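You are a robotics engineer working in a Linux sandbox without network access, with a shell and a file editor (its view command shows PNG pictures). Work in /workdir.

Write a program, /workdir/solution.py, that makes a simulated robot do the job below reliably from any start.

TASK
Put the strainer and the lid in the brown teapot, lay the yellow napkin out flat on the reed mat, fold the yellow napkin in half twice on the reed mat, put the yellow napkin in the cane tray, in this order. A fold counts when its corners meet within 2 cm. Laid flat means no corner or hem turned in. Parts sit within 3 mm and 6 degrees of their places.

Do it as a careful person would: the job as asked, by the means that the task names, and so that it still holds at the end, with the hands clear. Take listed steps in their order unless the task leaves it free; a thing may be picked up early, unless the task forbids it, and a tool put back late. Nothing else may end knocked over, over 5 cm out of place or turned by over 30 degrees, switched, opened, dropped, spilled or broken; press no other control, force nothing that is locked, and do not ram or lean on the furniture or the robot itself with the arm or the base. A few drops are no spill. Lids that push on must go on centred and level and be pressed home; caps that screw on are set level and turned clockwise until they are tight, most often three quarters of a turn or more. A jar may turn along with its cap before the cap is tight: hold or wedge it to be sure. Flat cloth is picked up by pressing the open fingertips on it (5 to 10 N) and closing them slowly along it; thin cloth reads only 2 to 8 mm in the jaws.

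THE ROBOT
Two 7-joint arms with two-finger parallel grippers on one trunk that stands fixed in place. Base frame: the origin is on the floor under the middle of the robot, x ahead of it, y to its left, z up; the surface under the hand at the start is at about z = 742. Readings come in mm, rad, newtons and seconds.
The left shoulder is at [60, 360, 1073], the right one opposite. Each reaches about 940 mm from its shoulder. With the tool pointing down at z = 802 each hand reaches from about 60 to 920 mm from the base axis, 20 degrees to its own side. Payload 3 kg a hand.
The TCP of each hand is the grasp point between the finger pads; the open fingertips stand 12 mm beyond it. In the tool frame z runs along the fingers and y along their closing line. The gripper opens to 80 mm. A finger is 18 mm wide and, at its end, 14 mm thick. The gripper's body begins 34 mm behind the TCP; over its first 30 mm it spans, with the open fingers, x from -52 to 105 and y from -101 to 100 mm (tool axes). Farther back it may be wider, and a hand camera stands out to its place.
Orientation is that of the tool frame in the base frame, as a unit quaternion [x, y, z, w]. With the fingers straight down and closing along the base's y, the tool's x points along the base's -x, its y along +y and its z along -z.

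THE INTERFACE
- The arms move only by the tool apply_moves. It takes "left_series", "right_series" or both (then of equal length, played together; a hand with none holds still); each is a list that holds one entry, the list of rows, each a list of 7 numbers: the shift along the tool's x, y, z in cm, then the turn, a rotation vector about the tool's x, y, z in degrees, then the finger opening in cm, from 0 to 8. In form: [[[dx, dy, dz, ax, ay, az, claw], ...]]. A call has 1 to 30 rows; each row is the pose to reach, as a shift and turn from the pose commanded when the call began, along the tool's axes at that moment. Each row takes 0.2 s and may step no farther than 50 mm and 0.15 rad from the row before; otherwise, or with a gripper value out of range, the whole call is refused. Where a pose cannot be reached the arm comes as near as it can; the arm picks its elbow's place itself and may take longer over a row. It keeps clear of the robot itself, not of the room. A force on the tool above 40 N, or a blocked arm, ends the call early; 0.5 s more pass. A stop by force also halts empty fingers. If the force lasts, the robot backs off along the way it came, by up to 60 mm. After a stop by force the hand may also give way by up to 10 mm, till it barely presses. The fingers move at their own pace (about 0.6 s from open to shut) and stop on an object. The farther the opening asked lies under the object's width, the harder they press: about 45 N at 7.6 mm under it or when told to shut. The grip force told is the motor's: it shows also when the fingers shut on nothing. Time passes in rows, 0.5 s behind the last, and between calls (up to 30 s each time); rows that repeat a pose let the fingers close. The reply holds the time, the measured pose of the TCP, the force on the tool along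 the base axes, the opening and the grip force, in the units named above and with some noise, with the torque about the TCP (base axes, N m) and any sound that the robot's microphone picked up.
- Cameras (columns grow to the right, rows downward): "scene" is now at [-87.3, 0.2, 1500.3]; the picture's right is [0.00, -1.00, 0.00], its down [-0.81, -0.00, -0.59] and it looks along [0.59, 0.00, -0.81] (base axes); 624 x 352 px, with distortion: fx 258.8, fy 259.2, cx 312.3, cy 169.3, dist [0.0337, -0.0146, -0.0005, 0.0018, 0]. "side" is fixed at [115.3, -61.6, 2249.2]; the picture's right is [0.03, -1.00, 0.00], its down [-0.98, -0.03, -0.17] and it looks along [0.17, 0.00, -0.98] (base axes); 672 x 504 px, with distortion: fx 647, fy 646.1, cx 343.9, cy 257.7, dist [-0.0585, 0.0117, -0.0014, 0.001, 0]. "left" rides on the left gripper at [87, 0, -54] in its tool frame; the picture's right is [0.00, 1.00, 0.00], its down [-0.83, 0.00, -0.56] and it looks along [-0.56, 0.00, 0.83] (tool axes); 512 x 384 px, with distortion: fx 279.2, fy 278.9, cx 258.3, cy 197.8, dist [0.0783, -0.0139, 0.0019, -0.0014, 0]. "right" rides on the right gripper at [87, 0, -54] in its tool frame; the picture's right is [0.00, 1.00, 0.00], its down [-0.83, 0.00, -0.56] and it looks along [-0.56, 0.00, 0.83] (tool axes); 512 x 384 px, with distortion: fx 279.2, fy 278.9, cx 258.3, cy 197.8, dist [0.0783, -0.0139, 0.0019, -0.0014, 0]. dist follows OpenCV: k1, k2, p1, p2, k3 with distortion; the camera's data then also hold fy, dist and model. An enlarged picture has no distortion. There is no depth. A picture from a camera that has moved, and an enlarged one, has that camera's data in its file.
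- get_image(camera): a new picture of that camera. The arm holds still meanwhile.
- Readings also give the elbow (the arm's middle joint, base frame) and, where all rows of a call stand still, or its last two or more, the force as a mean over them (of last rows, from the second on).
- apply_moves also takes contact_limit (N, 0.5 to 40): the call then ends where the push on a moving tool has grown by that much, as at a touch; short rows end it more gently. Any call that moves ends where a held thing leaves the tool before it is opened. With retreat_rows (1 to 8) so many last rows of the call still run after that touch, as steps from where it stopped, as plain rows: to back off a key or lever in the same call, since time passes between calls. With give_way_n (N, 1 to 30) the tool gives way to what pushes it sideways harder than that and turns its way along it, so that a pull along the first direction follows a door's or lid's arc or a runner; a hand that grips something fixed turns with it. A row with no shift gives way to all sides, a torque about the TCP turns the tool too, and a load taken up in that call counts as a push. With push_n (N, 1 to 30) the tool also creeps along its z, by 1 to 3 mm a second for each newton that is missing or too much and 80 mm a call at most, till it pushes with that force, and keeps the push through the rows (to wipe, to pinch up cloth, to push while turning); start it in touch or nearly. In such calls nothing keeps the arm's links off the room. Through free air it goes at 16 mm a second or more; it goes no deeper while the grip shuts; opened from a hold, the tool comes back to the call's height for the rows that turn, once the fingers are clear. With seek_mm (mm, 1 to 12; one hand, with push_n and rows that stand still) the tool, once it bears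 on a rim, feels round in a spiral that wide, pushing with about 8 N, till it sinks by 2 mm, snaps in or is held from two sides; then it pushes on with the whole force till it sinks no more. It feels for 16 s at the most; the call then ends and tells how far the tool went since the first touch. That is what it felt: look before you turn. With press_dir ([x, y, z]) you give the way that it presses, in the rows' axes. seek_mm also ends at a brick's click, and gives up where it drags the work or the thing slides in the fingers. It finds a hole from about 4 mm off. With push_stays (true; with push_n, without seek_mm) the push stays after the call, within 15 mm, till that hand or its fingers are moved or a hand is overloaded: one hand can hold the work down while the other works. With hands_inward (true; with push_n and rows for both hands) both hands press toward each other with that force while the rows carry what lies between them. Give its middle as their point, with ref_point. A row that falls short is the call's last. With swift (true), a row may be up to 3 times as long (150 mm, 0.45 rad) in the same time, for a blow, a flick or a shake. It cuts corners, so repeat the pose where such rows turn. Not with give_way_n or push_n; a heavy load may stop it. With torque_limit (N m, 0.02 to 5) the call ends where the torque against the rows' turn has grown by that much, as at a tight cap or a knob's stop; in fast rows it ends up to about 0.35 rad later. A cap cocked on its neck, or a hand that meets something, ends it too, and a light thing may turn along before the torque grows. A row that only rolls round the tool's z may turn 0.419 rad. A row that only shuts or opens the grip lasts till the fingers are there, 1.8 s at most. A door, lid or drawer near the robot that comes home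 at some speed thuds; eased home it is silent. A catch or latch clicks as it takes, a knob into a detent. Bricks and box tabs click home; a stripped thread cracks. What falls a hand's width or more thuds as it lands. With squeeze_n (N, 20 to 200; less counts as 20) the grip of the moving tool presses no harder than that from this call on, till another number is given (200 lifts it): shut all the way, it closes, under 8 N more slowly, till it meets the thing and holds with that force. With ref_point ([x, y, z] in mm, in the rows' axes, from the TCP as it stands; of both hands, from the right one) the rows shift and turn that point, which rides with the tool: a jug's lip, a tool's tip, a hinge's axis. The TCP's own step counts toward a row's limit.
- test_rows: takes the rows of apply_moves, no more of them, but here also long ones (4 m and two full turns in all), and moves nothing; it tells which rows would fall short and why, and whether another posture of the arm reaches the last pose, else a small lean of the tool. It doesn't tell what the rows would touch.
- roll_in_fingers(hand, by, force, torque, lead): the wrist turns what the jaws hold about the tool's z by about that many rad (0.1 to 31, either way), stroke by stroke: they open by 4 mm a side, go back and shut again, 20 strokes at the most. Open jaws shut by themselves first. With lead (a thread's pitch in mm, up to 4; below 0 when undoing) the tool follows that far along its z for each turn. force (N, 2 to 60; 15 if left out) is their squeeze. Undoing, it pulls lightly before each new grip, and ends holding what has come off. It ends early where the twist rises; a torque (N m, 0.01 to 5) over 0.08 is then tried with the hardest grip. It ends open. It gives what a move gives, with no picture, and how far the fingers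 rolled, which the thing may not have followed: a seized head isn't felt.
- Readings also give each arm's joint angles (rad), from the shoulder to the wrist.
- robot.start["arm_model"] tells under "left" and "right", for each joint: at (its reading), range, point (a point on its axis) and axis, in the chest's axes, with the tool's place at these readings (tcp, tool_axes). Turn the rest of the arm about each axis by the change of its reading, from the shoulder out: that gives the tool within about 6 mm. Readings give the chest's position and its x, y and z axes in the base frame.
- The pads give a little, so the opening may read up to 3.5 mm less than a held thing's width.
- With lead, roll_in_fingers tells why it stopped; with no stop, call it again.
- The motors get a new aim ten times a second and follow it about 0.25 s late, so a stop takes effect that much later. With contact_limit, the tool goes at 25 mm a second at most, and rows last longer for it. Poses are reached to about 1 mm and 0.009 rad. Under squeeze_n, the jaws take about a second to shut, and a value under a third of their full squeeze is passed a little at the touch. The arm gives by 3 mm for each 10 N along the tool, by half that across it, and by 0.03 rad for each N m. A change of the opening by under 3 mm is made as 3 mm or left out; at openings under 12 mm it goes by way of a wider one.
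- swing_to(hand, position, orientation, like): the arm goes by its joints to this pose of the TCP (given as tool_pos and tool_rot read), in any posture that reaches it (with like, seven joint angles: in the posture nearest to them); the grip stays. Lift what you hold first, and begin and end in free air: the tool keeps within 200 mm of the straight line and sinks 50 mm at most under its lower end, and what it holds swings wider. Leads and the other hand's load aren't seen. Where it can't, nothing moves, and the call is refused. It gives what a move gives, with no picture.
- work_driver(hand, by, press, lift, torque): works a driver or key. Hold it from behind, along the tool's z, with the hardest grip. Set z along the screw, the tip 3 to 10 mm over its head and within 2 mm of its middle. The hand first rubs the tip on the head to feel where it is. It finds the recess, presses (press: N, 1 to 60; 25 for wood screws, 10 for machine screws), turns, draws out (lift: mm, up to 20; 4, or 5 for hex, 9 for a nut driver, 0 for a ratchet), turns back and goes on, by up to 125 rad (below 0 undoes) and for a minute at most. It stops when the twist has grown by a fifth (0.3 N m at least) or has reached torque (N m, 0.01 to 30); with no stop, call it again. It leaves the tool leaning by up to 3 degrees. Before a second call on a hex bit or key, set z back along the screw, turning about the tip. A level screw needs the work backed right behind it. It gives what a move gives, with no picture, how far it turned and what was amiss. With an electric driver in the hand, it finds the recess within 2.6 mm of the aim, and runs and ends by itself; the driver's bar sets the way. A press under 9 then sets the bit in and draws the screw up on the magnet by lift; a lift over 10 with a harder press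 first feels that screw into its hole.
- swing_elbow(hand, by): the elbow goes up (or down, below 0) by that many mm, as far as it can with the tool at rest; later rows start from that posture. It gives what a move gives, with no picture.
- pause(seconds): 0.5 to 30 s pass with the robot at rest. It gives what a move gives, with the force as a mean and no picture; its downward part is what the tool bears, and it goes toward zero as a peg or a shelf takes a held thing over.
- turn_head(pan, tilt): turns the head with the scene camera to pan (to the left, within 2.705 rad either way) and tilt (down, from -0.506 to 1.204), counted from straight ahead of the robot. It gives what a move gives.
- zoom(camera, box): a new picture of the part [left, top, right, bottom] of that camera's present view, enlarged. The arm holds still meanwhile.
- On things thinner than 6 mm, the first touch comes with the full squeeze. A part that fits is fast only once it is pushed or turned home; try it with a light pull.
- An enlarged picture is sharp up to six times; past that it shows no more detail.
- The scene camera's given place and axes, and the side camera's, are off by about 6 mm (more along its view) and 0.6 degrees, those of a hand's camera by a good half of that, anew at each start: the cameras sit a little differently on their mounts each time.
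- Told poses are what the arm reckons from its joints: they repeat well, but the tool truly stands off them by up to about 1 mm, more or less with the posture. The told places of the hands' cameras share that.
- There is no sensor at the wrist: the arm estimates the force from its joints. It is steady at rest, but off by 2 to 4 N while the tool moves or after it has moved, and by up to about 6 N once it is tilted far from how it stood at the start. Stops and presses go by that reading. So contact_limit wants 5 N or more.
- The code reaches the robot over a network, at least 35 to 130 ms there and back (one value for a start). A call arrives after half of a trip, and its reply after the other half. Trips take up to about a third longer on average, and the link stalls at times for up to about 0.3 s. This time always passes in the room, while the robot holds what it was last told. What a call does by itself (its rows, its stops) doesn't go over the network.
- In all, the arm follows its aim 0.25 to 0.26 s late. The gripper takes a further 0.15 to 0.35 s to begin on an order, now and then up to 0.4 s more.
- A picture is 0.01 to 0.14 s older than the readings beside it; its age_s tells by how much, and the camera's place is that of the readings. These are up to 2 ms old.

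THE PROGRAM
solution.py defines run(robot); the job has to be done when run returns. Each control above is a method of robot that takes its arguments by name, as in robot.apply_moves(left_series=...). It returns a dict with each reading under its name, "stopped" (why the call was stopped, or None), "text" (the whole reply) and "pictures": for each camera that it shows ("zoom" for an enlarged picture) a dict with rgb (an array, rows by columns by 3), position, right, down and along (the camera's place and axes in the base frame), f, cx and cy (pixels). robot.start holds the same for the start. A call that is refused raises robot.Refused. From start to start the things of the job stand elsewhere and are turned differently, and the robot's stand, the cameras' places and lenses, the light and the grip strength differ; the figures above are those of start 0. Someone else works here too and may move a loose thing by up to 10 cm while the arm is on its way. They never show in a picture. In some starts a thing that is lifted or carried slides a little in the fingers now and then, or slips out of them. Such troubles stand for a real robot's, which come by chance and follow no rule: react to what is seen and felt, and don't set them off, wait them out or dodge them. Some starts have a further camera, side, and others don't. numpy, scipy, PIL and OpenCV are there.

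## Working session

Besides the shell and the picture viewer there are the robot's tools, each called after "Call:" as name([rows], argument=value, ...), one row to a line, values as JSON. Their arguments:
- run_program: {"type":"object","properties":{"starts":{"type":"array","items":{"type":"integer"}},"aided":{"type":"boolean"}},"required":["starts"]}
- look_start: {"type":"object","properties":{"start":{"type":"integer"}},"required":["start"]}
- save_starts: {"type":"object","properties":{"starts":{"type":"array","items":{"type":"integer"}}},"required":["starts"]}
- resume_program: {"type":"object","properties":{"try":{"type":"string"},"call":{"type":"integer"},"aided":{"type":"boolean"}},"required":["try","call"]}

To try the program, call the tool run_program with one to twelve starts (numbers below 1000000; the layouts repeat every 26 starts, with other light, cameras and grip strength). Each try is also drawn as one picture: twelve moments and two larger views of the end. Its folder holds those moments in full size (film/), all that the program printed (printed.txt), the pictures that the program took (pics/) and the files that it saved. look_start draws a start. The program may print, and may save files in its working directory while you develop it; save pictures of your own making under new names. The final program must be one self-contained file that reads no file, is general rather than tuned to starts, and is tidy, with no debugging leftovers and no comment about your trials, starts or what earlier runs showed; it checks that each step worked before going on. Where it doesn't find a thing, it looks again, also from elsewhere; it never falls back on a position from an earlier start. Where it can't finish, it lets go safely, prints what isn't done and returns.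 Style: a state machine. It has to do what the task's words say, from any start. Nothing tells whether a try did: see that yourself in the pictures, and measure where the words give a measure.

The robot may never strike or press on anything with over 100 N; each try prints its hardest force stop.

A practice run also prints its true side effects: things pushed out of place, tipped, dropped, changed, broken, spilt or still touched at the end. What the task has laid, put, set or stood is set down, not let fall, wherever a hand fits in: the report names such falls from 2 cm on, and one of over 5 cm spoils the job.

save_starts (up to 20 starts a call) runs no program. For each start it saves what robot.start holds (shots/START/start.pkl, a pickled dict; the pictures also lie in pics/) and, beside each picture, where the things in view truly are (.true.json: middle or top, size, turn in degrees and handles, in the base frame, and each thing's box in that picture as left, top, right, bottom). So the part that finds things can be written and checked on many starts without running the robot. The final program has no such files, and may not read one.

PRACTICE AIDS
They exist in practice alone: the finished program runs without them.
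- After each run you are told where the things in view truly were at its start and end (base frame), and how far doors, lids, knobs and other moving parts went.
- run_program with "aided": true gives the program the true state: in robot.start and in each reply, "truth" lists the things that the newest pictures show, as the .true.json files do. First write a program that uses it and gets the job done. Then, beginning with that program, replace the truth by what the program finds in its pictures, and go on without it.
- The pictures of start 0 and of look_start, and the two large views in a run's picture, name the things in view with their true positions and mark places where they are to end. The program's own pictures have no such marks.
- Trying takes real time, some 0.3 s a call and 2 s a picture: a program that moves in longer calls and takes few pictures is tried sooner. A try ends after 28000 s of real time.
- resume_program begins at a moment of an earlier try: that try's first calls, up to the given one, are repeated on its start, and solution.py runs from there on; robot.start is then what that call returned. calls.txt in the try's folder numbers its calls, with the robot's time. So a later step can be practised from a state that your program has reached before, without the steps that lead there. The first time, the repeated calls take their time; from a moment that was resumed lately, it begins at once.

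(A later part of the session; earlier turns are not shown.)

```bash
cd /workdir/dev; cat p_fold.py p_job.py
```

```text
# ---------------------------------------------------------------- folding and stowing the napkin

# The way of the held edge over the first and the second crease: how far along and how high, in lengths of the flap.
ARCS = (((0.3, 0.45), (0.65, 0.8), (1.0, 1.0), (1.35, 0.78), (1.65, 0.5), (1.88, 0.2)),
        ((0.3, 0.45), (0.65, 0.8), (1.0, 1.0), (1.4, 0.88), (1.72, 0.6), (1.92, 0.26)))
# A fold is made with the hands (the one farther from the robot first) this far in from the sides and tilted by this
# much. Only upright fingers get under two loose layers, so the hand at the first crease makes room.
INSETS = ((14.0, 14.0), (14.0, 10.0))
TILTS = ((0.0, 0.0), (0.0, MOST_TILT))
PAST = (5.0, 8.0)         # mm that the edge is taken past the far end, since the flap draws back
# An edge of one, two or four layers is scooped with the outer finger dipped by this many degrees and the fingertips
# aimed this far under the mat's top. This bite of it is taken, while the inner finger creeps inward by this much,
# and it is let go at this height.
Style = namedtuple("Style", "dip firm bite creep height")
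STYLES = (Style(0.5, 3.0, 28.0, 0.0, 4.0), Style(0.7, 3.0, 38.0, 0.0, 6.0), Style(1.5, 5.0, 40.0, 10.0, 9.0))
ROLLED_UP = 6.5           # loose corners that read thicker in the jaws may slip out
BEARING = 18.0            # newtons that a scooping hand may press with; more jams its fingers
# An edge of the napkin: where the hands meet it, the way out from it, and the hands that meet loose corners.
Edge = namedtuple("Edge", "pair outward loose", defaults=((),))
Fold = namedtuple("Fold", "near over far")
# How far apart the corners may look after the first fold, after the second and in the tray.
STRIP_GAP, PACKET_GAP, STOWED_GAP = 17.0, 22.0, 19.0
# The packet is towed over the rim with its end trailing: how far from its goal the fingers are, how high and how fast.
TOW = ((165, 88, 20), (75, 87, 18), (42, 56, 15), (15, 28, 15), (0, 9, 8))


def corners_of(middle, angle, length, width):
    """A rectangle whose long side has this heading: near right, far right, far left and near left."""
    forward = along((angle + 90) % 180 - 90)
    return middle + np.array([[-1, -1], [1, -1], [1, 1], [-1, 1]]) @ np.array([length * forward, width * across(forward)]) / 2


class EdgeWork(ClothWork):
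    """Taking up an edge with all its layers, and laying it down."""

    @property
    def style(self):
        """The style for the layers that there are: deeper after a miss, and with less cloth after corners rolled up."""
        style, misses = STYLES[len(self.creases)], min(self.setbacks["missed"], 2)
        return style._replace(dip=style.dip + 0.4 * misses, firm=style.firm + 0.7 * misses,
                              bite=style.bite + 3 * misses - 5 * (self.setbacks["rolled up"] % 2))

    def edge_stops(self, edge, dip, steps):
        """A step tells how far inside the edge the inner finger stands, the opening, the height and the pace."""
        pair = edge.pair._replace(dip=-dip * np.sign(edge.outward @ along(edge.pair.angle - 90)))
        return [self.pair_stop(moved(pair, (claw / 2 - inside) * edge.outward), above, claw, step) for inside, claw, above, step in steps]

    def approach_edge(self, edge):
        return self.pair_approach(moved(edge.pair, (4 - self.style.bite / 2) * edge.outward), self.style.bite + 8)

    def take_edge(self, edge, hands):
        """The inner finger pins the edge while the outer one scoops it up. If a layer is missed, the edge is put back."""
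        arms, (dip, firm, bite, creep, _) = self.arms, self.style
        closing = self.edge_stops(edge, dip, [(bite + creep * shut, (bite + 8) * (1 - shut), -firm, 3)
                                              for shut in (*np.linspace(0, 1, 12), 1)])
        rising = self.edge_stops(edge, dip, [(bite + creep, 0, 5, 3), (bite + max(creep, 8), 0, 22, 8)])
        if not arms.move(self.joined(self.approach_edge(edge)[hands != HANDS:] + closing[:1], hands), rest=1):
            self.setbacks["blocked"] += 1
            return False
        if not self.scoop(self.joined(closing, hands)):
            self.setbacks["jammed"] += 1
            arms.move({hand: [To(claw=bite + 8), To()] for hand in hands})
            return False
        missed = any(self.layer_left(edge, hand) for hand in edge.loose)
        if not missed:
            self.lift(self.joined(rising, hands), rest=1)
            missed = any(arms.opening(hand) < 0.8 for hand in hands)
        if missed or self.setbacks["rolled up"] < 2 and any(arms.opening(hand) > ROLLED_UP for hand in edge.loose):
            self.lay_edge(edge, hands)
            self.put_down(hands)
            self.setbacks["missed" if missed else "rolled up"] += 1
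            return False
        return True

    def scoop(self, ways):
        """Closes the fingers along these ways, raised where a hand presses too hard. False if they jam."""
        most = BEARING * 0.75 ** min(self.setbacks["jammed"], 3)
        eased = {hand: UP * np.clip((self.arms.force(hand)[2] - most) / 4, 0, 3) for hand in ways}
        ways = {hand: [stop._replace(position=stop.position + eased[hand]) for stop in way] for hand, way in ways.items()}
        if self.arms.move(ways, lead=True):
            return True
        return "force" not in (self.arms.reading["stopped"] or "") and self.arms.move({hand: way[-2:] for hand, way in ways.items()})

    def layer_left(self, edge, hand):
        """True if cloth still lies where the outer finger of this hand has swept over the edge."""
        view, sideways = self.eyes.view(hand), along(edge.pair.angle)
        probes = [at(edge.pair.middle + (SIDE[hand] * edge.pair.span / 2 + aside) * sideways - inside * edge.outward, MAT_Z + 1)
                  for inside in np.linspace(3, self.style.bite - 23, 3) for aside in (-4, 0, 4)]
        columns, rows = np.clip(view.pixels(probes), 0, view.size - 1).astype(int).T
        return np.sum(tint(view.rgb[rows, columns])[:, 1] > 0.45) > 2

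    def laying_stops(self, edge):
        """The stops for letting go with the inner finger at rest, and for stroking the edge flat while that finger pins it."""
        bite, height = self.style.bite, self.style.height
        opening = [(bite, claw, height, 5) for claw in (0, 8, 16, 24, 24)]
        back = [(bite, 24, 50, 14), (66, 4, 50, 35), (66, 4, 12, 14), (66, 4, height - 7, 3)]
        stroke = [(66, claw, height - 7, 9) for claw in np.linspace(4, 74, 14)] + [(66, 74, 45, 12)]
        return self.edge_stops(edge, -2.2, opening + back), self.edge_stops(edge, -2.2, stroke)

    def lay_edge(self, edge, hands):
        for stops in self.laying_stops(edge):
            self.arms.move(self.joined(stops, hands), lead=True)


class FoldStates(EdgeWork):
    """Each fold takes the near end by its two corners and lays it on the far end."""

    def plan_fold(self, quad, tilt=0.0):
        """The fold of this quad, whose corners are near right, far right, far left and near left."""
        folds, (dip, _, bite, _, height) = len(self.creases), self.style
        insets = np.add(INSETS[folds], (0, 3 * min(self.setbacks["missed"], 2)))
        insets, tilts = np.array([insets, np.maximum(TILTS[folds], tilt)])[:, ::1 if quad[3, 0] > quad[0, 0] else -1]
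        near, far = (Pair((left + right + unit(left - right) * np.diff(insets)) / 2, heading(left - right),
                          dist(left, right) - insets.sum(), tilts, dip) for left, right in (quad[[3, 0]], quad[[2, 1]]))
        forward = unit(far.middle - near.middle)
        far = Pair(far.middle + PAST[folds] * forward, far.angle, near.span, np.maximum(tilts, 4 * folds), 2.2)
        first, last = moved(near, bite * forward), moved(far, -bite * forward)
        flap = dist(first.middle, last.middle) / 2
        over = [self.pair_stop(blend(first, last, way / 2), rise * flap, step=22) for way, rise in ARCS[folds]]
        loose = [h for h in HANDS if not folds or SIDE[h] * along(near.angle) @ self.creases[0] <= 0]
        return Fold(Edge(near, -forward, loose), over + [self.pair_stop(last, height + 6, step=10)], Edge(far, forward))

    def awkwardness(self, plan):
        """How near the ends of the fold come to the limits of the arms or to the teapot."""
        cost = 0.0
        for stop in (self.approach_edge(plan.near)[-1], *self.laying_stops(plan.far)[1][-2:]):
            for hand, (position, rotation, *_) in stop.items():
                spare = self.arms.spare(hand, position, rotation)
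                cost += max(40 - spare, 0) + 0.4 * max(spare - 290, 0) + 500 * abs(rotation[2, 1])
                cost += 5 * max(165 - dist(position[:2], self.table.pot), 0)
        return cost / 3

    def places_on_mat(self, half):
        """Middles at which a thing that reaches this far along x and y lies well within the mat."""
        room = np.minimum(MAT_HALF - 10 - np.asarray(half), 70)
        return [self.table.mat + room * (x, y) for x in (-1, 0, 1) for y in (-0.3, 0.4, 1)]

    def can_fold(self, plan):
        return self.possible(self.joined(self.approach_edge(plan.near) + plan.over + self.laying_stops(plan.far)[1][-2:]))

    def fold(self, quad):
        self.count("folding the napkin", 30)
        tilts = np.arange(0, 7, 3) + 5 * min(self.setbacks["blocked"], 2) * len(self.creases)
        plan = next(filter(self.can_fold, (self.plan_fold(quad, tilt) for tilt in tilts)), None)
        if plan is None:
            return self.turn_strip if self.creases else self.draw_near
        if self.take_edge(plan.near, HANDS):
            if self.carry_over(plan.over):
                self.lay_edge(plan.far, HANDS)
                self.napkin_at = (quad.sum(0) + 2 * quad[1:3].sum(0)) / 8
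                self.creases.append(plan.near.outward)
                del self.setbacks["missed"], self.setbacks["rolled up"]
            else:
                self.setbacks["blocked"] += 1
            self.put_down(HANDS)
        return self.check_fold if self.creases else self.spread

    def carry_over(self, stops):
        return self.arms.move(self.joined(stops), rest=1)

    def fold_once(self):
        return self.fold(self.quad)

    def draw_near(self):
        middle, angle = self.quad.mean(0), self.crosswise()
        if not self.slide(middle - 60 * along(angle - 90), angle, self.work_place(58) - middle, 90 - angle):
            return self.lay_again
        return self.spread

    def strip_places(self, middle):
        """How the strip may lie for the second fold, as (heading, middle, fold), the handiest first."""
        options = []
        for goal in (33, 147):
            corners = corners_of(np.zeros(2), goal, NAPKIN, NAPKIN / 2)
            options += [(goal, place, self.plan_fold(place + corners)) for place in self.places_on_mat(corners.max(0))]
        return sorted(options, key=lambda o: self.awkwardness(o[2]) + 0.05 * dist(o[1], middle))

    def turn_strip(self):
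        """Slides the strip round until it points away, as far as the arms need to work side by side at its ends."""
        self.count("turning the napkin", 16)
        middle, _, long = self.napkin.box()
        angle = heading(long) % 180
        for goal, place, plan in self.strip_places(middle):
            if self.can_fold(plan) and self.slide(middle, angle, place - middle, goal - angle):
                self.creases[0] = along(heading(self.creases[0]) + goal - angle)
                return self.check_fold
        return self.start_over

    def fold_again(self):
        return self.fold(self.napkin.lengthwise())

    def lies_folded(self, gap):
        """True if the outline is the rectangle that the folds so far should leave, and the corners meet within gap."""
        napkin = self.napkin
        _, short, long = napkin.box()
        size, sides = np.linalg.norm([short, long], axis=1), [napkin.side_toward(crease) for crease in self.creases]
        if np.abs(size - 8 - (NAPKIN / 2, NAPKIN / len(sides))).max() > 19 or napkin.fill() < 0.85:
            return False
        if len(sides) == 2:
            return size[1] < NAPKIN / 2 + 16 and napkin.gap(*sides, 9) < gap
        quad = napkin.lengthwise()
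        return all(napkin.gap(sides[0], sign * long, 4) < gap for sign in (1, -1)) \
            and max(dist(*quad[[0, 3]]), dist(*quad[1:3])) < NAPKIN / 2 + 10

    def check_fold(self):
        self.napkin = self.see_napkin()
        if len(self.creases) == 1:
            short = unit(self.napkin.box()[1])
            self.creases = [short * np.sign(short @ self.creases[0])]
            return self.start_over if not self.lies_folded(STRIP_GAP) else self.fold_again if abs(short[1]) > 0.7 else self.turn_strip
        if not self.lies_folded(PACKET_GAP):
            return self.start_over
        self.done("fold the napkin in half twice")
        self.table.find_tray()
        return self.stow

    def start_over(self):
        """Hangs the napkin by its top layer near the open corner, which undoes the folds."""
        self.count("folding the napkin afresh", 6)
        self.undo("lay the napkin out flat")
        sides = [self.napkin.side_toward(way) for way in (*self.creases, across(self.creases[0]))[:2]]
        corner = self.napkin.nearest(self.napkin.box()[0] - sum(sides) / 2)
        self.held, self.stalls, self.widest, self.misses, self.creases = [], 0, 0.0, 0, []
        del self.setbacks["missed"], self.setbacks["rolled up"]
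        for what in ("spreading the napkin", "smoothing the napkin", "drawing the napkin taut"):
            del self.tries[what]
        self.drag_by_top(corner, *sides)
        return self.spread

    def stow(self):
        """Takes the packet by its last crease and tows it, its open end trailing, over the rim into the tray."""
        self.count("stowing the napkin", 10)
        arms, table, hand = self.arms, self.table, "right"
        outward, course = unit(self.napkin.side_toward(self.creases[1])), along(table.tray_yaw - 90)
        spot = self.napkin.nearest(self.napkin.box()[0] + NAPKIN / 4 * outward)
        place = table.tray - 50 * along(table.tray_yaw)
        end, swing = place + 40 * course, wrap(heading(course) - heading(outward))
        yaw = min((heading(outward) + 90, heading(outward) - 90),
                  key=lambda y: max(abs(arms.roll(hand, spot, y)), abs(arms.roll(hand, end, y + swing))))
        edge = Edge(Pair(spot, yaw, 0.0, 0.0), outward)
        arms.travel({hand: self.approach_edge(edge)[0][hand]._replace(position=at(spot, SAFE_HEIGHT)),
                     other(hand): self.eyes.parked(other(hand), spot)})
        if not self.take_edge(edge, [hand]):
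            return self.check_fold
        knots = np.array([arms.aim[hand][0][:2], spot + 10 * outward + 30 * course, end - 280 * course, end - 220 * course])
        way = []
        for share in np.linspace(0, 1, 9)[1:]:
            point = np.array([1, 3, 3, 1]) * share ** np.arange(4) * (1 - share) ** np.arange(3, -1, -1) @ knots
            way.append(self.stop(hand, point, tool(yaw + swing * min(1.4 * share, 1)), 40 + 30 * share, 0, 20))
        way += [self.stop(hand, end - back * course, tool(yaw + swing), above, 0, step) for back, above, step in TOW]
        arrived = arms.move({hand: way})
        self.creases = [along(heading(crease) + yaw_of(arms.aim[hand][1]) - yaw) for crease in self.creases]
        if not arrived:
            self.put_down([hand])
            return self.check_fold
        arms.move({hand: [To(), To(arms.shifted(hand, at(12 * course, 0)), claw=24.0, step=4), To(),
                          To(arms.shifted(hand, at(12 * course, 30)), step=10)]})
        self.napkin_at = place
        return self.check_stowed

    def check_stowed(self):
        self.napkin = self.see_napkin()
        if not (self.lies_folded(STOWED_GAP) and self.table.in_tray(self.napkin.edge, 3).all()):
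            return self.start_over
        self.done("put the napkin in the tray")
        return None


# ---------------------------------------------------------------- the job

class Job(TeapotStates, SpreadStates, FoldStates):
    """Each state is a method that does one step and returns the next state, or None at the end."""

    STEPS = ("put the strainer in the teapot", "put the lid on the teapot", "lay the napkin out flat",
             "fold the napkin in half twice", "put the napkin in the tray")
    PATIENCE = 2000.0  # seconds

    def __init__(self, robot):
        self.arms = Arms(robot)
        self.eyes = Eyes(self.arms)
        self.table = Table(self.arms, self.eyes)
        self.chance = np.random.default_rng(0)
        self.tries, self.steps_done = Counter(), 0
        self.part, self.spot, self.foot, self.hand, self.clutter = STRAINER, None, None, None, {}
        self.napkin, self.napkin_at, self.plan = None, None, None
        self.held, self.stalls, self.widest, self.misses = [], 0, 0.0, 0
        self.quad, self.flaw, self.worst, self.cures = None, None, 0, np.zeros(8, int)
        self.setbacks = Counter()  # what has gone wrong in sliding the napkin and in taking up an edge
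        self.last_slide = np.zeros(5)
        self.creases = []  # for each fold made, the way from the napkin's middle to the crease

    def count(self, what, limit):
        self.tries[what] += 1
        if self.tries[what] > limit or self.arms.reading["t"] > self.PATIENCE:
            raise Stuck(f"{what} did not work")

    def done(self, step):
        self.steps_done = self.STEPS.index(step) + 1

    def undo(self, step):
        self.steps_done = self.STEPS.index(step)

    def survey(self):
        self.table.find_mat()
        self.table.find_tray()
        return self.find_part

    def withdraw(self):
        """Sets down what a hand may still have and takes both hands away."""
        for hand in HANDS:
            if self.arms.claw[hand] == 0:
                if self.arms.opening(hand) > 0.8:
                    self.arms.move({hand: [To(at(self.arms.aim[hand][0], MAT_Z + 20), step=5)]}, contact_limit=5)
                self.arms.move({hand: [To(claw=80.0), To()]})
        self.arms.travel({hand: self.eyes.parked(hand, (0, 0)) for hand in HANDS})

    def work(self):
        state = self.survey
        try:
            while state:
                state = state()
        except (Stuck, self.arms.robot.Refused) as trouble:
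            print(f"Stopped: {trouble}.")
        self.withdraw()
        left = self.STEPS[self.steps_done:]
        print("Not done: " + "; ".join(left) + "." if left else "All steps are done.")


def run(robot):
    Job(robot).work()
```

```bash
cd /workdir/dev; cat p_outline.py p_eyes.py; cat d_trace.py; cat x_again.py; cat ../tools/mk.sh; cat ../tools/common.py
```

```text
# ---------------------------------------------------------------- seeing the napkin

NAPKIN = 290.0
HEM_INSET = 28.0          # mm between a hem and the check line beside it
CHECK = 58.7              # mm from one check line to the next
# Where the edge should be, the way out from there, and by how many mm it falls shorter than a flat edge may.
Flaw = namedtuple("Flaw", "point outward size")


def tint(rgb):
    """Red over green and green over blue, as logarithms: shading drops out of both."""
    light = np.log(rgb + 4)
    return light[..., :2] - light[..., 1:]


def disc(radius):
    return cv2.getStructuringElement(cv2.MORPH_ELLIPSE, (2 * int(radius) + 1,) * 2)


def line_through(points):
    """A point of the line that fits best, and its direction from the first point to the last."""
    middle = points.mean(0)
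    direction = np.linalg.svd(points - middle, full_matrices=False)[2][0]
    return middle, direction * np.sign(direction @ (points[-1] - points[0]))


def crossing(one, other):
    (p, d), (q, e) = one, other
    return p + d * ((q - p) @ across(e)) / (d @ across(e))


class Corner:
    """A tip of the outline with the two stretches of edge that leave it, one point a millimetre."""

    def __init__(self, tip, legs, directions, checked):
        self.tip, self.legs, self.directions, self.checked = tip, legs, directions, checked
        self.inward = unit(directions[0] + directions[1])


class Outline:
    """The napkin in a plan: its edge (one point a millimetre, anticlockwise), check lines and corners."""

    def __init__(self, plan, on_cane):
        self.plan = plan
        red, yellow = np.moveaxis(cv2.GaussianBlur(tint(plan.rgb), (0, 0), 0.7), -1, 0)
        pure = ((yellow > np.where(on_cane, 0.66, 0.56)) & (red > 0.03) & (red < 0.25) & plan.seen).astype(np.uint8)
        pure = cv2.morphologyEx(pure, cv2.MORPH_OPEN, disc(2 / plan.scale))
        cloth = np.where(on_cane, yellow > 0.58, (yellow + 2 * red > 0.55) & (yellow > 0.22))
        cloth &= plan.seen & (cv2.dilate(pure, disc(9 / plan.scale)) > 0)
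        cloth = cv2.morphologyEx(cloth.astype(np.uint8), cv2.MORPH_CLOSE, disc(2 / plan.scale))
        rims = cv2.findContours(cloth, cv2.RETR_EXTERNAL, cv2.CHAIN_APPROX_NONE)[0]
        rim = max(rims, key=cv2.contourArea, default=None)
        self.area = 0.0 if rim is None else cv2.contourArea(rim) * plan.scale ** 2
        self.found = self.area > 3000
        if not self.found:
            return
        self.mask = cv2.drawContours(np.zeros_like(cloth), [rim], -1, 1, -1)
        self.whole = bool(cv2.erode(plan.seen.astype(np.uint8), disc(3), borderValue=0)[self.mask > 0].all())
        self.middle = plan.points(np.argwhere(self.mask)[:, ::-1]).mean(0)
        self.lines = ((red - np.median(red[self.mask > 0])) * cv2.erode(self.mask, disc(2))).astype(np.float32)
        edge = gaussian_filter1d(plan.points(rim[:, 0]), 1.5, axis=0, mode="wrap")
        if cv2.contourArea(edge.astype(np.float32), True) < 0:
            edge = edge[::-1]
        edge = np.r_[edge, edge[:1]]
        walked = np.r_[0, np.cumsum(np.linalg.norm(np.diff(edge, axis=0), axis=1))]
        self.edge = np.stack([np.interp(np.arange(int(walked[-1])), walked, c) for c in edge.T], -1)
        self.corners = self.find_corners()

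    def sample(self, image, points):
        uv = self.plan.pixels(points).astype(np.float32).reshape(-1, np.shape(points)[-2], 2)
        return cv2.remap(image, uv[..., 0], uv[..., 1], cv2.INTER_LINEAR).reshape(np.shape(points)[:-1])

    def bends(self, reach):
        """The turn of the edge at each point, in degrees; positive where it juts out."""
        ahead, behind = np.roll(self.edge, -reach, 0) - self.edge, self.edge - np.roll(self.edge, reach, 0)
        return wrap(np.degrees(np.arctan2(ahead[:, 1], ahead[:, 0]) - np.arctan2(behind[:, 1], behind[:, 0])))

    def line_beside(self, start, direction, inward, length):
        """How plainly a check line runs beside this stretch of edge, as it does beside a hem."""
        steps, depths = np.arange(5.0, length, 2), np.arange(10, 46)
        best, inset = 0.0, 0
        for slant in np.linspace(-0.12, 0.12, 5):
            deep = depths[:, None] + slant * (steps - steps.mean())
            strips = [self.sample(self.lines, start + steps[:, None] * direction + (deep + shift)[..., None] * inward)
                      for shift in (-7, 0, 7)]
            crest = np.percentile(strips[1], 25, axis=1) - np.maximum(*(np.median(s, axis=1) for s in strips[::2]))
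            if crest.max() > best:
                best, inset = crest.max(), depths[crest.argmax()]
        return best * np.interp(abs(inset - HEM_INSET), (5, 12), (1, 0))

    def find_corners(self):
        count, sharp, gentle = len(self.edge), self.bends(16), np.abs(self.bends(18))
        corners = []
        for i in np.flatnonzero((sharp > 45) & (sharp >= maximum_filter1d(sharp, 31, mode="wrap"))):
            legs, lines = [], []
            for sign in (1, -1):
                index = (i + sign * np.arange(min(300, count // 2))) % count
                kink = gentle[index] * (np.arange(len(index)) > 26)
                first = int(np.argmax(kink > 24)) if (kink > 24).any() else len(index) - 1
                legs.append(self.edge[index[:first + int(np.argmax(kink[first:first + 22])) + 1]])
                lines.append(line_through(legs[-1][5:45]))
            directions = [line[1] for line in lines]
            square = abs(directions[0] @ directions[1]) < 0.35
            tip = crossing(*lines) if square else self.edge[i]
            checked = min(self.line_beside(tip, directions[k], directions[1 - k], min(len(legs[k]), 55)) for k in (0, 1))
            corners.append(Corner(tip, legs, directions, checked if square and dist(tip, self.edge[i]) < 10 else 0.0))
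        return corners

    def tips(self):
        """The places on the edge where it juts out."""
        bends = self.bends(30)
        return np.flatnonzero((bends > 22) & (bends >= maximum_filter1d(bends, 41, mode="wrap")))

    def hems(self):
        """For each point of the edge, whether it runs straight with a check line beside it."""
        count, straight = len(self.edge), np.abs(self.bends(24)) < 28
        plain = np.zeros(count, bool)
        for i in np.flatnonzero(straight)[::8]:
            index = np.arange(i - 22, i + 23) % count
            middle, direction = line_through(self.edge[index])
            plain[index] |= self.line_beside(middle - 25 * direction, direction, across(direction), 46) > 0.045
        return plain

    def box(self):
        """The middle of the smallest rectangle round it, and its short and long side as vectors."""
        points = cv2.boxPoints(cv2.minAreaRect(self.edge.astype(np.float32))).astype(float)
        return (points.mean(0), *sorted([points[1] - points[0], points[2] - points[1]], key=np.linalg.norm))

    def fill(self):
        """The share of its box that it covers."""
        return self.area / np.linalg.norm(self.box()[1:], axis=1).prod()

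    def quad(self):
        """The four corners that the sides point to, anticlockwise, whatever became of the tips."""
        box = cv2.boxPoints(cv2.minAreaRect(self.edge.astype(np.float32))).astype(float)
        box = box[np.argsort([heading(p - self.middle) for p in box])]
        for _ in range(3):
            sides = []
            for a, b in zip(box, np.roll(box, -1, 0)):
                direction = unit(b - a)
                share, off = (self.edge - a) @ direction / dist(a, b), (self.edge - a) @ across(direction)
                near = (np.abs(share - 0.5) < 0.33) & (np.abs(off) < 45)
                sides.append(line_through(self.edge[near][np.argsort(share[near])]) if near.sum() > 20 else (a, direction))
            box = np.array([crossing(sides[k - 1], sides[k]) for k in range(4)])
        return box

    def lengthwise(self):
        """Its corners as near right, far right, far left and near left, with a long side leading from the first."""
        quads = [np.roll(self.quad(), k, 0) for k in range(4)]
        quad = max(quads, key=lambda q: (dist(q[0], q[1]) > 0.75 * NAPKIN, q[1, 0] - q[0, 0]))
        tips = [min((c.tip for c in self.corners), key=lambda tip: dist(tip, p), default=p) for p in quad]
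        return np.array([tip if dist(tip, p) < 16 else p for tip, p in zip(tips, quad)])

    def hem_course(self, a, b):
        """Where the hem from a to b should run, going by the check line beside it, and by how much the edge falls short."""
        direction, steps, depths = unit(b - a), np.arange(-9.0, dist(a, b) + 9, 3), np.arange(-25.0, 60)
        probes = a + steps[:, None, None] * direction + depths[:, None] * across(direction)
        lines = median_filter(self.sample(self.lines, probes), (9, 1)) * (np.abs(depths - HEM_INSET) < 19)
        powers, weights = np.vander(steps / NAPKIN - 0.5, 4), lines.max(1).clip(0, 0.08) * 12
        fit = least_squares(lambda c: np.r_[weights * (powers @ c - depths[lines.argmax(1)]), c[:3] / 40],
                            [0, 0, 0, HEM_INSET], loss="cauchy", f_scale=2.0)
        margins = powers @ fit.x - depths[(self.sample(self.mask, probes) | (depths > 58)).argmax(1)]
        inset = np.clip(np.percentile(margins, 75), HEM_INSET - 3, HEM_INSET + 3)
        course = a + steps[:, None] * direction + (powers @ fit.x - inset)[:, None] * across(direction)
        return course, inset - margins * (np.median(weights) > 0.3)

    def flaws(self):
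        """What is amiss at each corner (near right, far right, far left, near left) and along the hem after it."""
        quad = self.quad()
        quad = np.roll(quad, -int(np.argmin(quad.sum(1))), 0)
        courses, shortfalls = zip(*(self.hem_course(a, b) for a, b in zip(quad, np.roll(quad, -1, 0))))
        quad = np.array([crossing(line_through(courses[k - 1][-8:]), line_through(courses[k][:8])) for k in range(4)])
        missing = [max(-cv2.pointPolygonTest(self.edge.astype(np.float32), p.tolist(), True), 0) for p in quad]
        flaws = []
        for k, (corner, course) in enumerate(zip(quad, courses)):
            ends = k, (k + 1) % 4
            clear = np.all([(course - quad[i]) @ unit(quad[j] - quad[i]) > 15 + 1.5 * missing[i] for i, j in (ends, ends[::-1])], 0)
            shortfall = gaussian_filter1d(shortfalls[k], 1.0) * clear
            blunt = self.bends(11)[np.linalg.norm(self.edge - corner, axis=1) < missing[k] + 14].max(initial=0) < 60
            flaws.append(Flaw(corner, unit(corner - self.middle), missing[k] - (8 if blunt else 10)))
            flaws.append(Flaw(course[shortfall.argmax()], -across(unit(course[-1] - course[0])), shortfall.max() - 10))
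        return flaws

    def top_hem(self, corner, direction, inward):
        """The top layer's hem that leaves this corner, going by the two check lines beside it, and how unbroken they are."""
        steps, depths, found = np.arange(22.0, 124, 2), np.arange(5.0, 140), []
        for slant in np.linspace(-0.24, 0.24, 17):
            strip = self.sample(self.lines, corner + steps[:, None] * direction + (depths[:, None] + slant * steps)[..., None] * inward)
            crest = strip - np.minimum(np.roll(strip, 7, 0), np.roll(strip, -7, 0))
            plain = np.percentile(maximum_filter1d(crest, 5, axis=0), 12, axis=1)
            both = np.minimum(plain[:65], maximum_filter1d(plain, 9)[round(CHECK):][:65])
            best = int(np.argmax(both + np.mean(strip[:65], 1)))
            found.append((both[best] + np.mean(strip[best]), both[best], depths[best], slant))
        _, plain, depth, slant = max(found)
        return (corner + (depth - HEM_INSET) * inward, unit(direction + slant * inward)), plain

    def side_toward(self, direction):
        """The side of its box that points most nearly this way, as a vector."""
        return max((sign * side for side in self.box()[1:] for sign in (1, -1)), key=lambda side: unit(side) @ direction)

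    def gap(self, first, second, height):
        """How far apart the corners lie where these two sides begin; the top layer stands this high."""
        corner, first, second = self.box()[0] - (first + second) / 2, unit(first), unit(second)
        hems, plain = zip(self.top_hem(corner, first, second), self.top_hem(corner, second, first))
        tips = [self.edge[np.argmin(self.edge @ way)] for way in (first + 0.4 * second, second + 0.4 * first)]
        tips.append(self.plan.lifted(crossing(*hems), height))
        return max(dist(a, b) for a in tips for b in tips) if min(plain) > 0.045 else np.inf

    def inward(self, tip):
        return unit(self.edge[np.linalg.norm(self.edge - tip, axis=1) < 40].mean(0) - tip)

    def nearest(self, point):
        return self.edge[np.argmin(np.linalg.norm(self.edge - point, axis=1))]


# ---------------------------------------------------------------- the table and what stands on it

TABLE_Z, MAT_Z, TRAY_Z, TRAY_RIM_Z = 740.0, 742.0, 745.0, 760.0
MAT_HALF = 220.0
TRAY_SIZE = np.array([360.0, 220.0])
MAT = rectangle(np.full(2, 2 * MAT_HALF), blueness)
TRAY = rectangle(TRAY_SIZE, blueness)

# A round thing shows an edge this high over its foot, and is brown or not at the probe's radius.
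Round = namedtuple("Round", "edge height probe brown")
MOUTH = Round(circle(26.2, brightness), 77.0, 30.0, True)
SEATED_LID = Round(circle(30.3, darkness), 9.0, 21.0, True)
KNOB = Round(circle(6.0, not_brown), 33.0, 14.0, True)
# A part is gripped this high over its foot, from this opening to this width; seated, its foot is at this z.
Part = namedtuple("Part", "name look height grip claw width seat")
STRAINER = Part("strainer", Round(circle(23.0, brightness), 55.0, 26.0, False), 57.0, 53.0, 80.0, 57.8, 780.0)
LID = Part("lid", Round(circle(30.3, not_brown), 9.0, 21.0, True), 33.0, 30.5, 50.0, 17.0, 830.0)


def find_round(view, thing, near, half, floor, apart_from=None, least=0.45):
    """The foot of the round thing within half of near, or None; floor gives the height under a place."""
    plan = Plan(view, near, half + 36, floor(near) + thing.height, max(half / 220, 0.7))
    score = match(plan, thing.edge)
    if apart_from is not None:
        score[np.linalg.norm(plan.grid - apart_from, axis=-1) < 70] = 0
    for _ in range(4):
        spot, matched = best_place(plan, score)
        score[np.linalg.norm(plan.grid - spot, axis=-1) < 15] = 0
        middle, fitted = fit_circle(view, thing.edge, at(spot, floor(spot) + thing.height), 0.1)
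        ring = np.c_[middle[:2] + thing.probe * thing.edge.normals, np.full(len(thing.edge.normals), middle[2])]
        uv = np.clip(view.pixels(ring), 0, view.size - 1).astype(int)
        brown = np.percentile(not_brown(view.rgb[uv[:, 1], uv[:, 0]]), 30) < -0.2
        if (matched + fitted) / 2 > least and brown == thing.brown:
            return middle - thing.height * UP
    return None


class Eyes:
    """Takes the hand cameras over the table and corrects their pictures."""

    SIGHT_LINE = unit([-0.46, 0.0, 0.89])  # in the tool frame, through a part of the picture clear of the fingers
< truncated lines 259-302 >
...tion)})
        return hand


class Stuck(Exception):
    """The job cannot go on."""


class Table:
    """Where the mat, the tray and the teapot are."""

    def __init__(self, arms, eyes):
        self.arms, self.eyes = arms, eyes
        self.mat = self.tray = self.pot = None
        self.tray_yaw = 0.0

    def find_mat(self):
        """Finds the mat, and by its edges and its colour sets the hand cameras right."""
        yaws = range(-12, 13, 3)
        for pan, tilt in ((None, None), (0.0, 0.85), (-0.4, 0.75), (0.4, 0.75)):
            if pan is not None:
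                self.arms.travel({h: self.eyes.parked(h, [0, 250 * SIDE[h]]) for h in HANDS})
                self.arms.call("turn_head", pan=pan, tilt=tilt)
            middle, _, share = find_rectangle(self.eyes.view("scene"), MAT, at([650, 0], MAT_Z), np.array([550, 750]), yaws)
            if share < 0.55:
                continue
            views = [(h, self.eyes.view(self.eyes.go_over(middle, h, yaw)))
                     for h, yaw in (("right", 0), ("right", 90), ("left", -90), ("left", 0))]
            middle, yaw, _ = find_rectangle(views[0][1], MAT, middle, 320, yaws)
            self.mat, errors, share = calibrate(views, MAT, middle, yaw)
            if share > 0.8:
                self.eyes.errors.update(errors)
                for hand, view in views:
                    plan = Plan(view, self.mat, 200, MAT_Z, 4.0)
                    red, yellow = np.median(tint(plan.rgb[plan.seen]), 0)
                    self.eyes.gains[hand] = np.exp([-red, 0.0, yellow])
                return
        raise Stuck("the reed mat was not found")

    def find_tray(self):
        """Finds the cane tray beside the mat, and the teapot by its mouth or by what is in it."""
        for shift, yaw in (((0, -350), 90), ((-30, -350), 0), ((-70, -480), 0)):
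            near = at(self.mat + shift, TRAY_RIM_Z)
            view = self.eyes.view(self.eyes.go_over(near, "right", yaw))
            middle, self.tray_yaw, share = find_rectangle(view, TRAY, near, 330, range(-30, 31, 3))
            self.tray = middle[:2]
            pot = self.pot_in(view, self.tray, 300)
            self.pot = self.pot if pot is None else pot
            if share > 0.4 and self.pot is not None:
                return
        raise Stuck("the cane tray with the teapot was not found")

    def pot_in(self, view, near, half):
        for thing, z in ((STRAINER.look, STRAINER.seat), (MOUTH, TRAY_Z)):
            foot = find_round(view, thing, near, half, lambda _: z)
            if foot is not None:
                return foot[:2]
        return None

    def in_tray(self, points, margin=0.0):
        local = (np.asarray(points)[..., :2] - self.tray) @ turn(UP, self.tray_yaw)[:2, :2]
        return (np.abs(local) < TRAY_SIZE / 2 + margin).all(-1)

    def on_mat(self, points, margin=0.0):
        return (np.abs(np.asarray(points)[..., :2] - self.mat) < MAT_HALF + margin).all(-1)

    def floor(self, spot):
        return MAT_Z if self.on_mat(spot, 8) else TRAY_Z if self.in_tray(spot) else TABLE_Z

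    def has_room(self, position, rotation):
        """True if the fingers keep clear of the tray's rim, and the gripper's body of the table and the teapot."""
        if position[2] < TRAY_RIM_Z + FINGERTIP and self.in_tray(position, 22) and not self.in_tray(position, -38):
            return False
        lowest = position[2] + min(rotation[2] @ (x, y, -34) for x, wide in ((-52, 101), (52, 101), (100, 30)) for y in (-wide, wide))
        x, y, _ = (at(self.pot, position[2] + 34) - position) @ rotation
        return lowest > MAT_Z and np.hypot(max(-52 - x, x - 105, 0), max(abs(y) - 101, 0)) >= np.interp(lowest, (830, 850, 875), (98, 45, 0))

    def places(self, first):
        """Where to look for a thing: where it was last, then all over the table."""
        shifts = ((70, 340), (0, 0), (0, -350), (250, 300), (-100, 430), (250, -100))
        return ([] if first is None else [first[:2]]) + [self.mat + shift for shift in shifts]

    def napkin_in(self, view, near, half, scale=1.0):
        plan = Plan(view, near, half, self.floor(near) + 1, scale)
        return Outline(plan, self.in_tray(plan.grid, 12))


# ======== development only
import os, time, pickle, re, json, traceback
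np.set_printoptions(precision=1, suppress=True, linewidth=200)
T0=time.time(); LOG=open('log.txt','a'); START=int((re.findall(r'start(\d+)',os.getcwd()) or [0])[-1])
TRUTH={}; NCALL=[0]; NOW=[0.]; STATE=['']; JOB=[None]; HOOK={}
def log(*a): print(f'[{NCALL[0]} {NOW[0]:.0f}s {time.time()-T0:.0f}]',*a,file=LOG,flush=True)
def note_truth(r):
    for t in r.get('truth',[]): TRUTH[t['name']]=t
def cloth():
    n=TRUTH.get('yellow napkin')
    if not n: return ''
    C=np.array(n['own_corners']); D=np.linalg.norm(C[:,None]-C,axis=-1)
    return f"open {n['lies_open']} near {np.sort(D,1)[:,1].max():.0f} all {D.max():.0f} {C.astype(int).tolist()}"
def parts(): return [(k[-6:],TRUTH[k]['centre'],TRUTH[k]['tilt']) for k in ('teapot strainer','brown teapot lid','brown teapot') if k in TRUTH]
def hands(): 
    a=JOB[0].arms; return ' '.join(f"{h[0].upper()}{a.pose(h)[0]} F{a.force(h)} o{a.opening(h)} g{a.grip(h)}" for h in HANDS)
class Spy:
    def __init__(s,robot): s.r=robot; s.start=robot.start; s.Refused=robot.Refused; note_truth(robot.start)
    def __getattr__(s,name):
        def f(**a):
            NCALL[0]+=1
            try: r=getattr(s.r,name)(**a)
            except s.Refused as e: log('   REFUSED',name,str(e)[:200]); raise
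            note_truth(r); NOW[0]=r.get('t',NOW[0])
            if name=='apply_moves' and HOOK.get('text'): log(r['text'][:1500])
            if name=='swing_to': log('   SWING',a['hand'],'like' in a)
            if r.get('stopped'): log('   STOP',r['stopped'][:90],[r.get(h+'_opening') for h in HANDS])
            if name in('apply_moves','test_rows') and ('short' in r['text'] or 'sound' in r['text']): log('   TEXT' if name!='test_rows' else '   TEST',[l[:170] for l in r['text'].split('\n') if 'short' in l or 'sound' in l])
            if name=='apply_moves' and ('push_n' in a or 'contact_limit' in a): log('   moved',{k:v for k,v in a.items() if k in('push_n','contact_limit')},*[f"{h[0].upper()}{np.array(r[h+'_tool_pos'])} F{np.array(r[h+'_ft_force'])} o{r[h+'_opening']}" for h in HANDS if h+'_series' in a])
            return r
        return f
def wrap_method(cls,name,after):
    old=getattr(cls,name)
    def new(self,*a,**k):
        r=old(self,*a,**k); after(self,r,*a,**k); return r
    new.__name__=name; setattr(cls,name,new)
def _moved(s,r,ways,*a,**k):
    off={h:(round(dist(s.pose(h)[0],s.aim[h][0]),1),round(float(Rotation.from_matrix(s.aim[h][1].T@s.pose(h)[1]).magnitude()),3)) for h in ways}
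    if not r or any(a>3.5 and s.pose(h)[0][2]>775 or b>.03 for h,(a,b) in off.items()): log('   move',r,off)
wrap_method(Arms,'move',_moved)
def keep(tag,view,**more):
    t=JOB[0].table
    pickle.dump(dict(view={**view.__dict__,'rgb':view.rgb.astype(np.float16)},truth=dict(TRUTH),state=STATE[0],mat=t.mat,tray=t.tray,tray_yaw=t.tray_yaw,pot=t.pot,**more),open(f'v{NCALL[0]:04d}_{STATE[0]}_{tag}.pkl','wb'))
LAST=[None]
def _seen(s,r,cam,*a): LAST[0]=(r,cam); (STATE[0] in('survey','find_part','pick_part','seat_part','check_seat','fold_once','fold_again','stow') and keep(cam,r))
wrap_method(Eyes,'view',_seen); wrap_method(Eyes,'close_up',_seen)
def quadlog(o):
    if o.area<7e4: return ''
    q=np.array([f.point for f in o.flaws()[::2]]); return 'L'+str(np.r_[np.linalg.norm(np.roll(q,-1,0)-q,axis=1),dist(q[0],q[2]),dist(q[1],q[3])].round().astype(int))
def _napkin(s,o):
    keep('napkin',LAST[0][0],hand=LAST[0][1],c=o.middle,did=HOOK.get('did',''),held=s.held,creases=list(s.creases)); b=o.box()
    log('NAPKIN after',HOOK.get('did',''),'area',round(o.area/841),'box',np.linalg.norm(b[1:],axis=1),'flaws',np.array([f.size for f in o.flaws()]) if o.area>7e4 else '',cloth(),quadlog(o))
wrap_method(ClothWork,'see_napkin',_napkin)
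def _closer(s,o):
    if STATE[0] in('check_fold','check_stowed'):
        h=LAST[0][1]; keep('close',s.eyes.close_up(h,at(o.middle,MAT_Z),175 if len(s.creases)==1 else 115),hand=h,c=o.middle,did=HOOK.get('did',''),creases=list(s.creases))
wrap_method(ClothWork,'see_napkin',_closer)
wrap_method(ClothWork,'pinch',lambda s,r,g: log('   pinch',r,[(x.spot,round(x.yaw),x.tilt,int(x.out.any())) for x in g.values()],[s.arms.opening(h) for h in g]))
wrap_method(ClothWork,'press',lambda s,r,g: log('   press',[(round(float(r[h]-s.touch(g[h])[2]),1),float(s.arms.force(h)[2])) for h in g]))
wrap_method(ClothWork,'slide',lambda s,r,*a,**k: log('   slide',r,*a))
wrap_method(ClothWork,'lift',lambda s,r,w,**k: log('   lift',r,[(s.arms.opening(h),s.arms.grip(h)) for h in w],cloth() if STATE[0][:4] in('fold','stow') else ''))
def C4(): return np.array(TRUTH['yellow napkin']['own_corners'],float)
def stage(tag): log('   STAGE',tag,json.dumps(dict(C=C4().tolist(),L=JOB[0].arms.pose('left')[0].tolist(),R=JOB[0].arms.pose('right')[0].tolist(),o=[JOB[0].arms.opening(h) for h in HANDS])))
def zkeep(j,tag,w=120):
    for h in HANDS:
        r=j.arms.call('zoom',camera=h,box=[256-w,max(384-int(w*1.5),0),256+w,384]); keep(tag+'_'+h,View(r['pictures']['zoom'],j.eyes.gains[h]).remounted(j.eyes.errors[h]),pose=j.arms.pose(h))
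_scoop=EdgeWork.scoop
def _scoop2(s,ways):
    F=[s.arms.force(h) for h in ways]; Z=[round(float(s.arms.pose(h)[0][2]-ways[h][0].position[2]),1) for h in ways]; r=_scoop(s,ways); log('   SCOOP',len(s.creases),r,*F,Z,'->',*[s.arms.force(h) for h in ways],dict(s.setbacks)); return r
EdgeWork.scoop=_scoop2
def _over(s,stops):
    stage('grip')
    r=s.arms.move(s.joined(stops),rest=1); stage('arc7'); return r
if HOOK.get('split',True): FoldStates.carry_over=_over
def _letgo(s,edge,hands):
    stage('down')
    for k,stops in enumerate(s.laying_stops(edge)): s.arms.move(s.joined(stops,hands),lead=True); k or stage('open')
EdgeWork.lay_edge=_letgo
wrap_method(EdgeWork,'layer_left',lambda s,r,e,h: log('   left',h,r,s.arms.opening(h),json.dumps([np.round(e.pair.middle+SIDE[h]*e.pair.span/2*along(e.pair.angle),1).tolist(),np.round(e.outward,3).tolist()])))
_fold=FoldStates.fold
def _fold2(s,quad): log('   QUAD',json.dumps(np.round(quad,1).tolist())); stage('start'); return _fold(s,quad)
FoldStates.fold=_fold2
wrap_method(FoldStates,'stow',lambda s,r: stage('stowed'))
wrap_method(EdgeWork,'take_edge',lambda s,r,*a: len(s.creases)==2 and stage('scooped'))
wrap_method(FoldStates,'fold',lambda s,r,*a: (stage('done'),log('   fold',r.__name__,s.napkin_at,s.creases)))
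wrap_method(TeapotStates,'see_part',lambda s,r,*a,**k: log('   see',r,parts()[int(s.part is LID):][:1]))
wrap_method(Table,'pot_in',lambda s,r,*a: log('   pot',r,parts()))
wrap_method(Table,'find_mat',lambda s,r: log('   mat',s.mat,TRUTH.get('reed mat',{}).get('top'),s.eyes.errors['left'],s.eyes.errors['right']))
wrap_method(Table,'find_tray',lambda s,r: log('   tray',s.tray,s.tray_yaw,TRUTH.get('cane tray',{}).get('centre')))
wrap_method(Outline,'gap',lambda s,r,*a: log('   gap',round(r,1),np.linalg.norm(s.box()[1:],axis=1)))
MEMO=('chance','tries','steps_done','spot','foot','hand','clutter','napkin_at','held','stalls','widest','misses','setbacks','quad','cures','creases')
def memo(j): return dict(job={k:getattr(j,k) for k in MEMO},lid=j.part is LID,table={k:getattr(j.table,k) for k in('mat','tray','pot','tray_yaw')},eyes=dict(errors=j.eyes.errors,gains=j.eyes.gains,mount=j.eyes.mount,lens={h:v.__dict__ for h,v in j.eyes.lens.items()}),start={k:j.arms.robot.start[k] for k in('arm_model','chest position','pictures')},claw=j.arms.claw,aim=j.arms.aim,truth=dict(TRUTH))
def drive(j,state,limit):
    JOB[0]=j; prev=''
    try:
        while state and NOW[0]<limit and state.__name__!=HOOK.get('until'):
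            STATE[0]=n=state.__name__
            if n in('spread','check_fold','find_part','check_stowed'): pickle.dump(memo(j),open(f'memo{NCALL[0]:04d}_{n}.pkl','wb'))
            if n in('drag','peel','lay','comb','iron','tauten','turn_round','fold_once','fold_again','turn_strip','draw_near','stow','start_over') or n=='centre' and prev!='comb': HOOK['did']=n+(str(j.worst) if n in('comb','iron') else '')
            log('STATE',n,*(parts() if n in('check_seat','part_slipped') or n=='spread' and 'did' not in HOOK else []))
            state=state(); prev=n
            if state is None and HOOK.get('again'): log('DONE',cloth()); j.tries.clear(); state=j.start_over
    except Stuck as e: log('STUCK',e); print('Stuck',e)
    except Exception: log('CRASH',traceback.format_exc()); print(traceback.format_exc())
    j.withdraw(); log('END',j.steps_done,cloth()); print('steps',j.steps_done,'t',NOW[0])
def revive(robot,path):
    m=pickle.load(open(path,'rb')); r=robot.pause(seconds=0.5); robot.start={**r,**m['start']}; TRUTH.update(m['truth']); j=Job(robot)
    for k,v in m['job'].items(): setattr(j,k,v)
    for k,v in m['table'].items(): setattr(j.table,k,v)
    j.part=LID if m['lid'] else STRAINER; j.eyes.errors=m['eyes']['errors']; j.eyes.gains=m['eyes']['gains']; j.eyes.mount=m['eyes']['mount'];  JOB[0]=j; return j
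def run(robot):
    j=Job(Spy(robot)); drive(j,j.survey,LIMIT)
HOOK['again']=True
#!/bin/bash
# mk.sh            clean build;   mk.sh LIMIT [extra.py]   development build
cd /workdir/dev; cat p_head.py p_core.py p_shapes.py p_outline.py p_eyes.py p_teapot.py p_cloth.py p_fold.py p_job.py > ../solution.py
if [ -n "$1" ]; then cat d_trace.py >> ../solution.py; echo "LIMIT=$1" >> ../solution.py; fi
if [ -n "$2" ]; then cat $2 >> ../solution.py; fi
python3 -m py_compile ../solution.py && wc -l ../solution.py
import sys, glob, pickle, numpy as np, cv2, re
def load(*parts):
    ns={}; exec(compile(''.join(open(f'/workdir/dev/{p}.py').read() for p in parts),'parts','exec'),ns); return ns
def mkview(ns,d):
    v=ns['View'].__new__(ns['View']); v.__dict__.update(d); v.rgb=v.rgb.astype(np.float32); return v
def sheet(ims,cols,out='/tmp/m.png',w=None):
    if w: ims=[cv2.resize(i,(w,int(w*i.shape[0]/i.shape[1])),interpolation=cv2.INTER_AREA) for i in ims]
    H=max(i.shape[0] for i in ims); W=max(i.shape[1] for i in ims); o=[]
    for i in ims:
        if i.ndim==2: i=np.dstack([i]*3)
        c=np.zeros((H,W,3),np.uint8); c[:i.shape[0],:i.shape[1]]=i; o.append(c)
    while len(o)%cols: o.append(o[0]*0)
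    cv2.imwrite(out,np.vstack([np.hstack(o[k:k+cols]) for k in range(0,len(o),cols)]))
np.set_printoptions(precision=2, suppress=True, linewidth=200)
def allns(): return load('p_head','p_core','p_shapes','p_outline','p_eyes','p_teapot','p_cloth','p_fold','p_job')
def C(T,n): t=T[n]; return np.array(t.get('centre') or t['top'],float)
def bgr(rgb): return np.clip(rgb[:,:,::-1],0,255).astype(np.uint8).copy()
def label(im,t,y=14): cv2.putText(im,t,(2,y),0,.45,(0,0,0),3); cv2.putText(im,t,(2,y),0,.45,(255,255,255),1); return im
def ld(ns,f): d=pickle.load(open(f,'rb')); d['v']=mkview(ns,d['view']); return d
```

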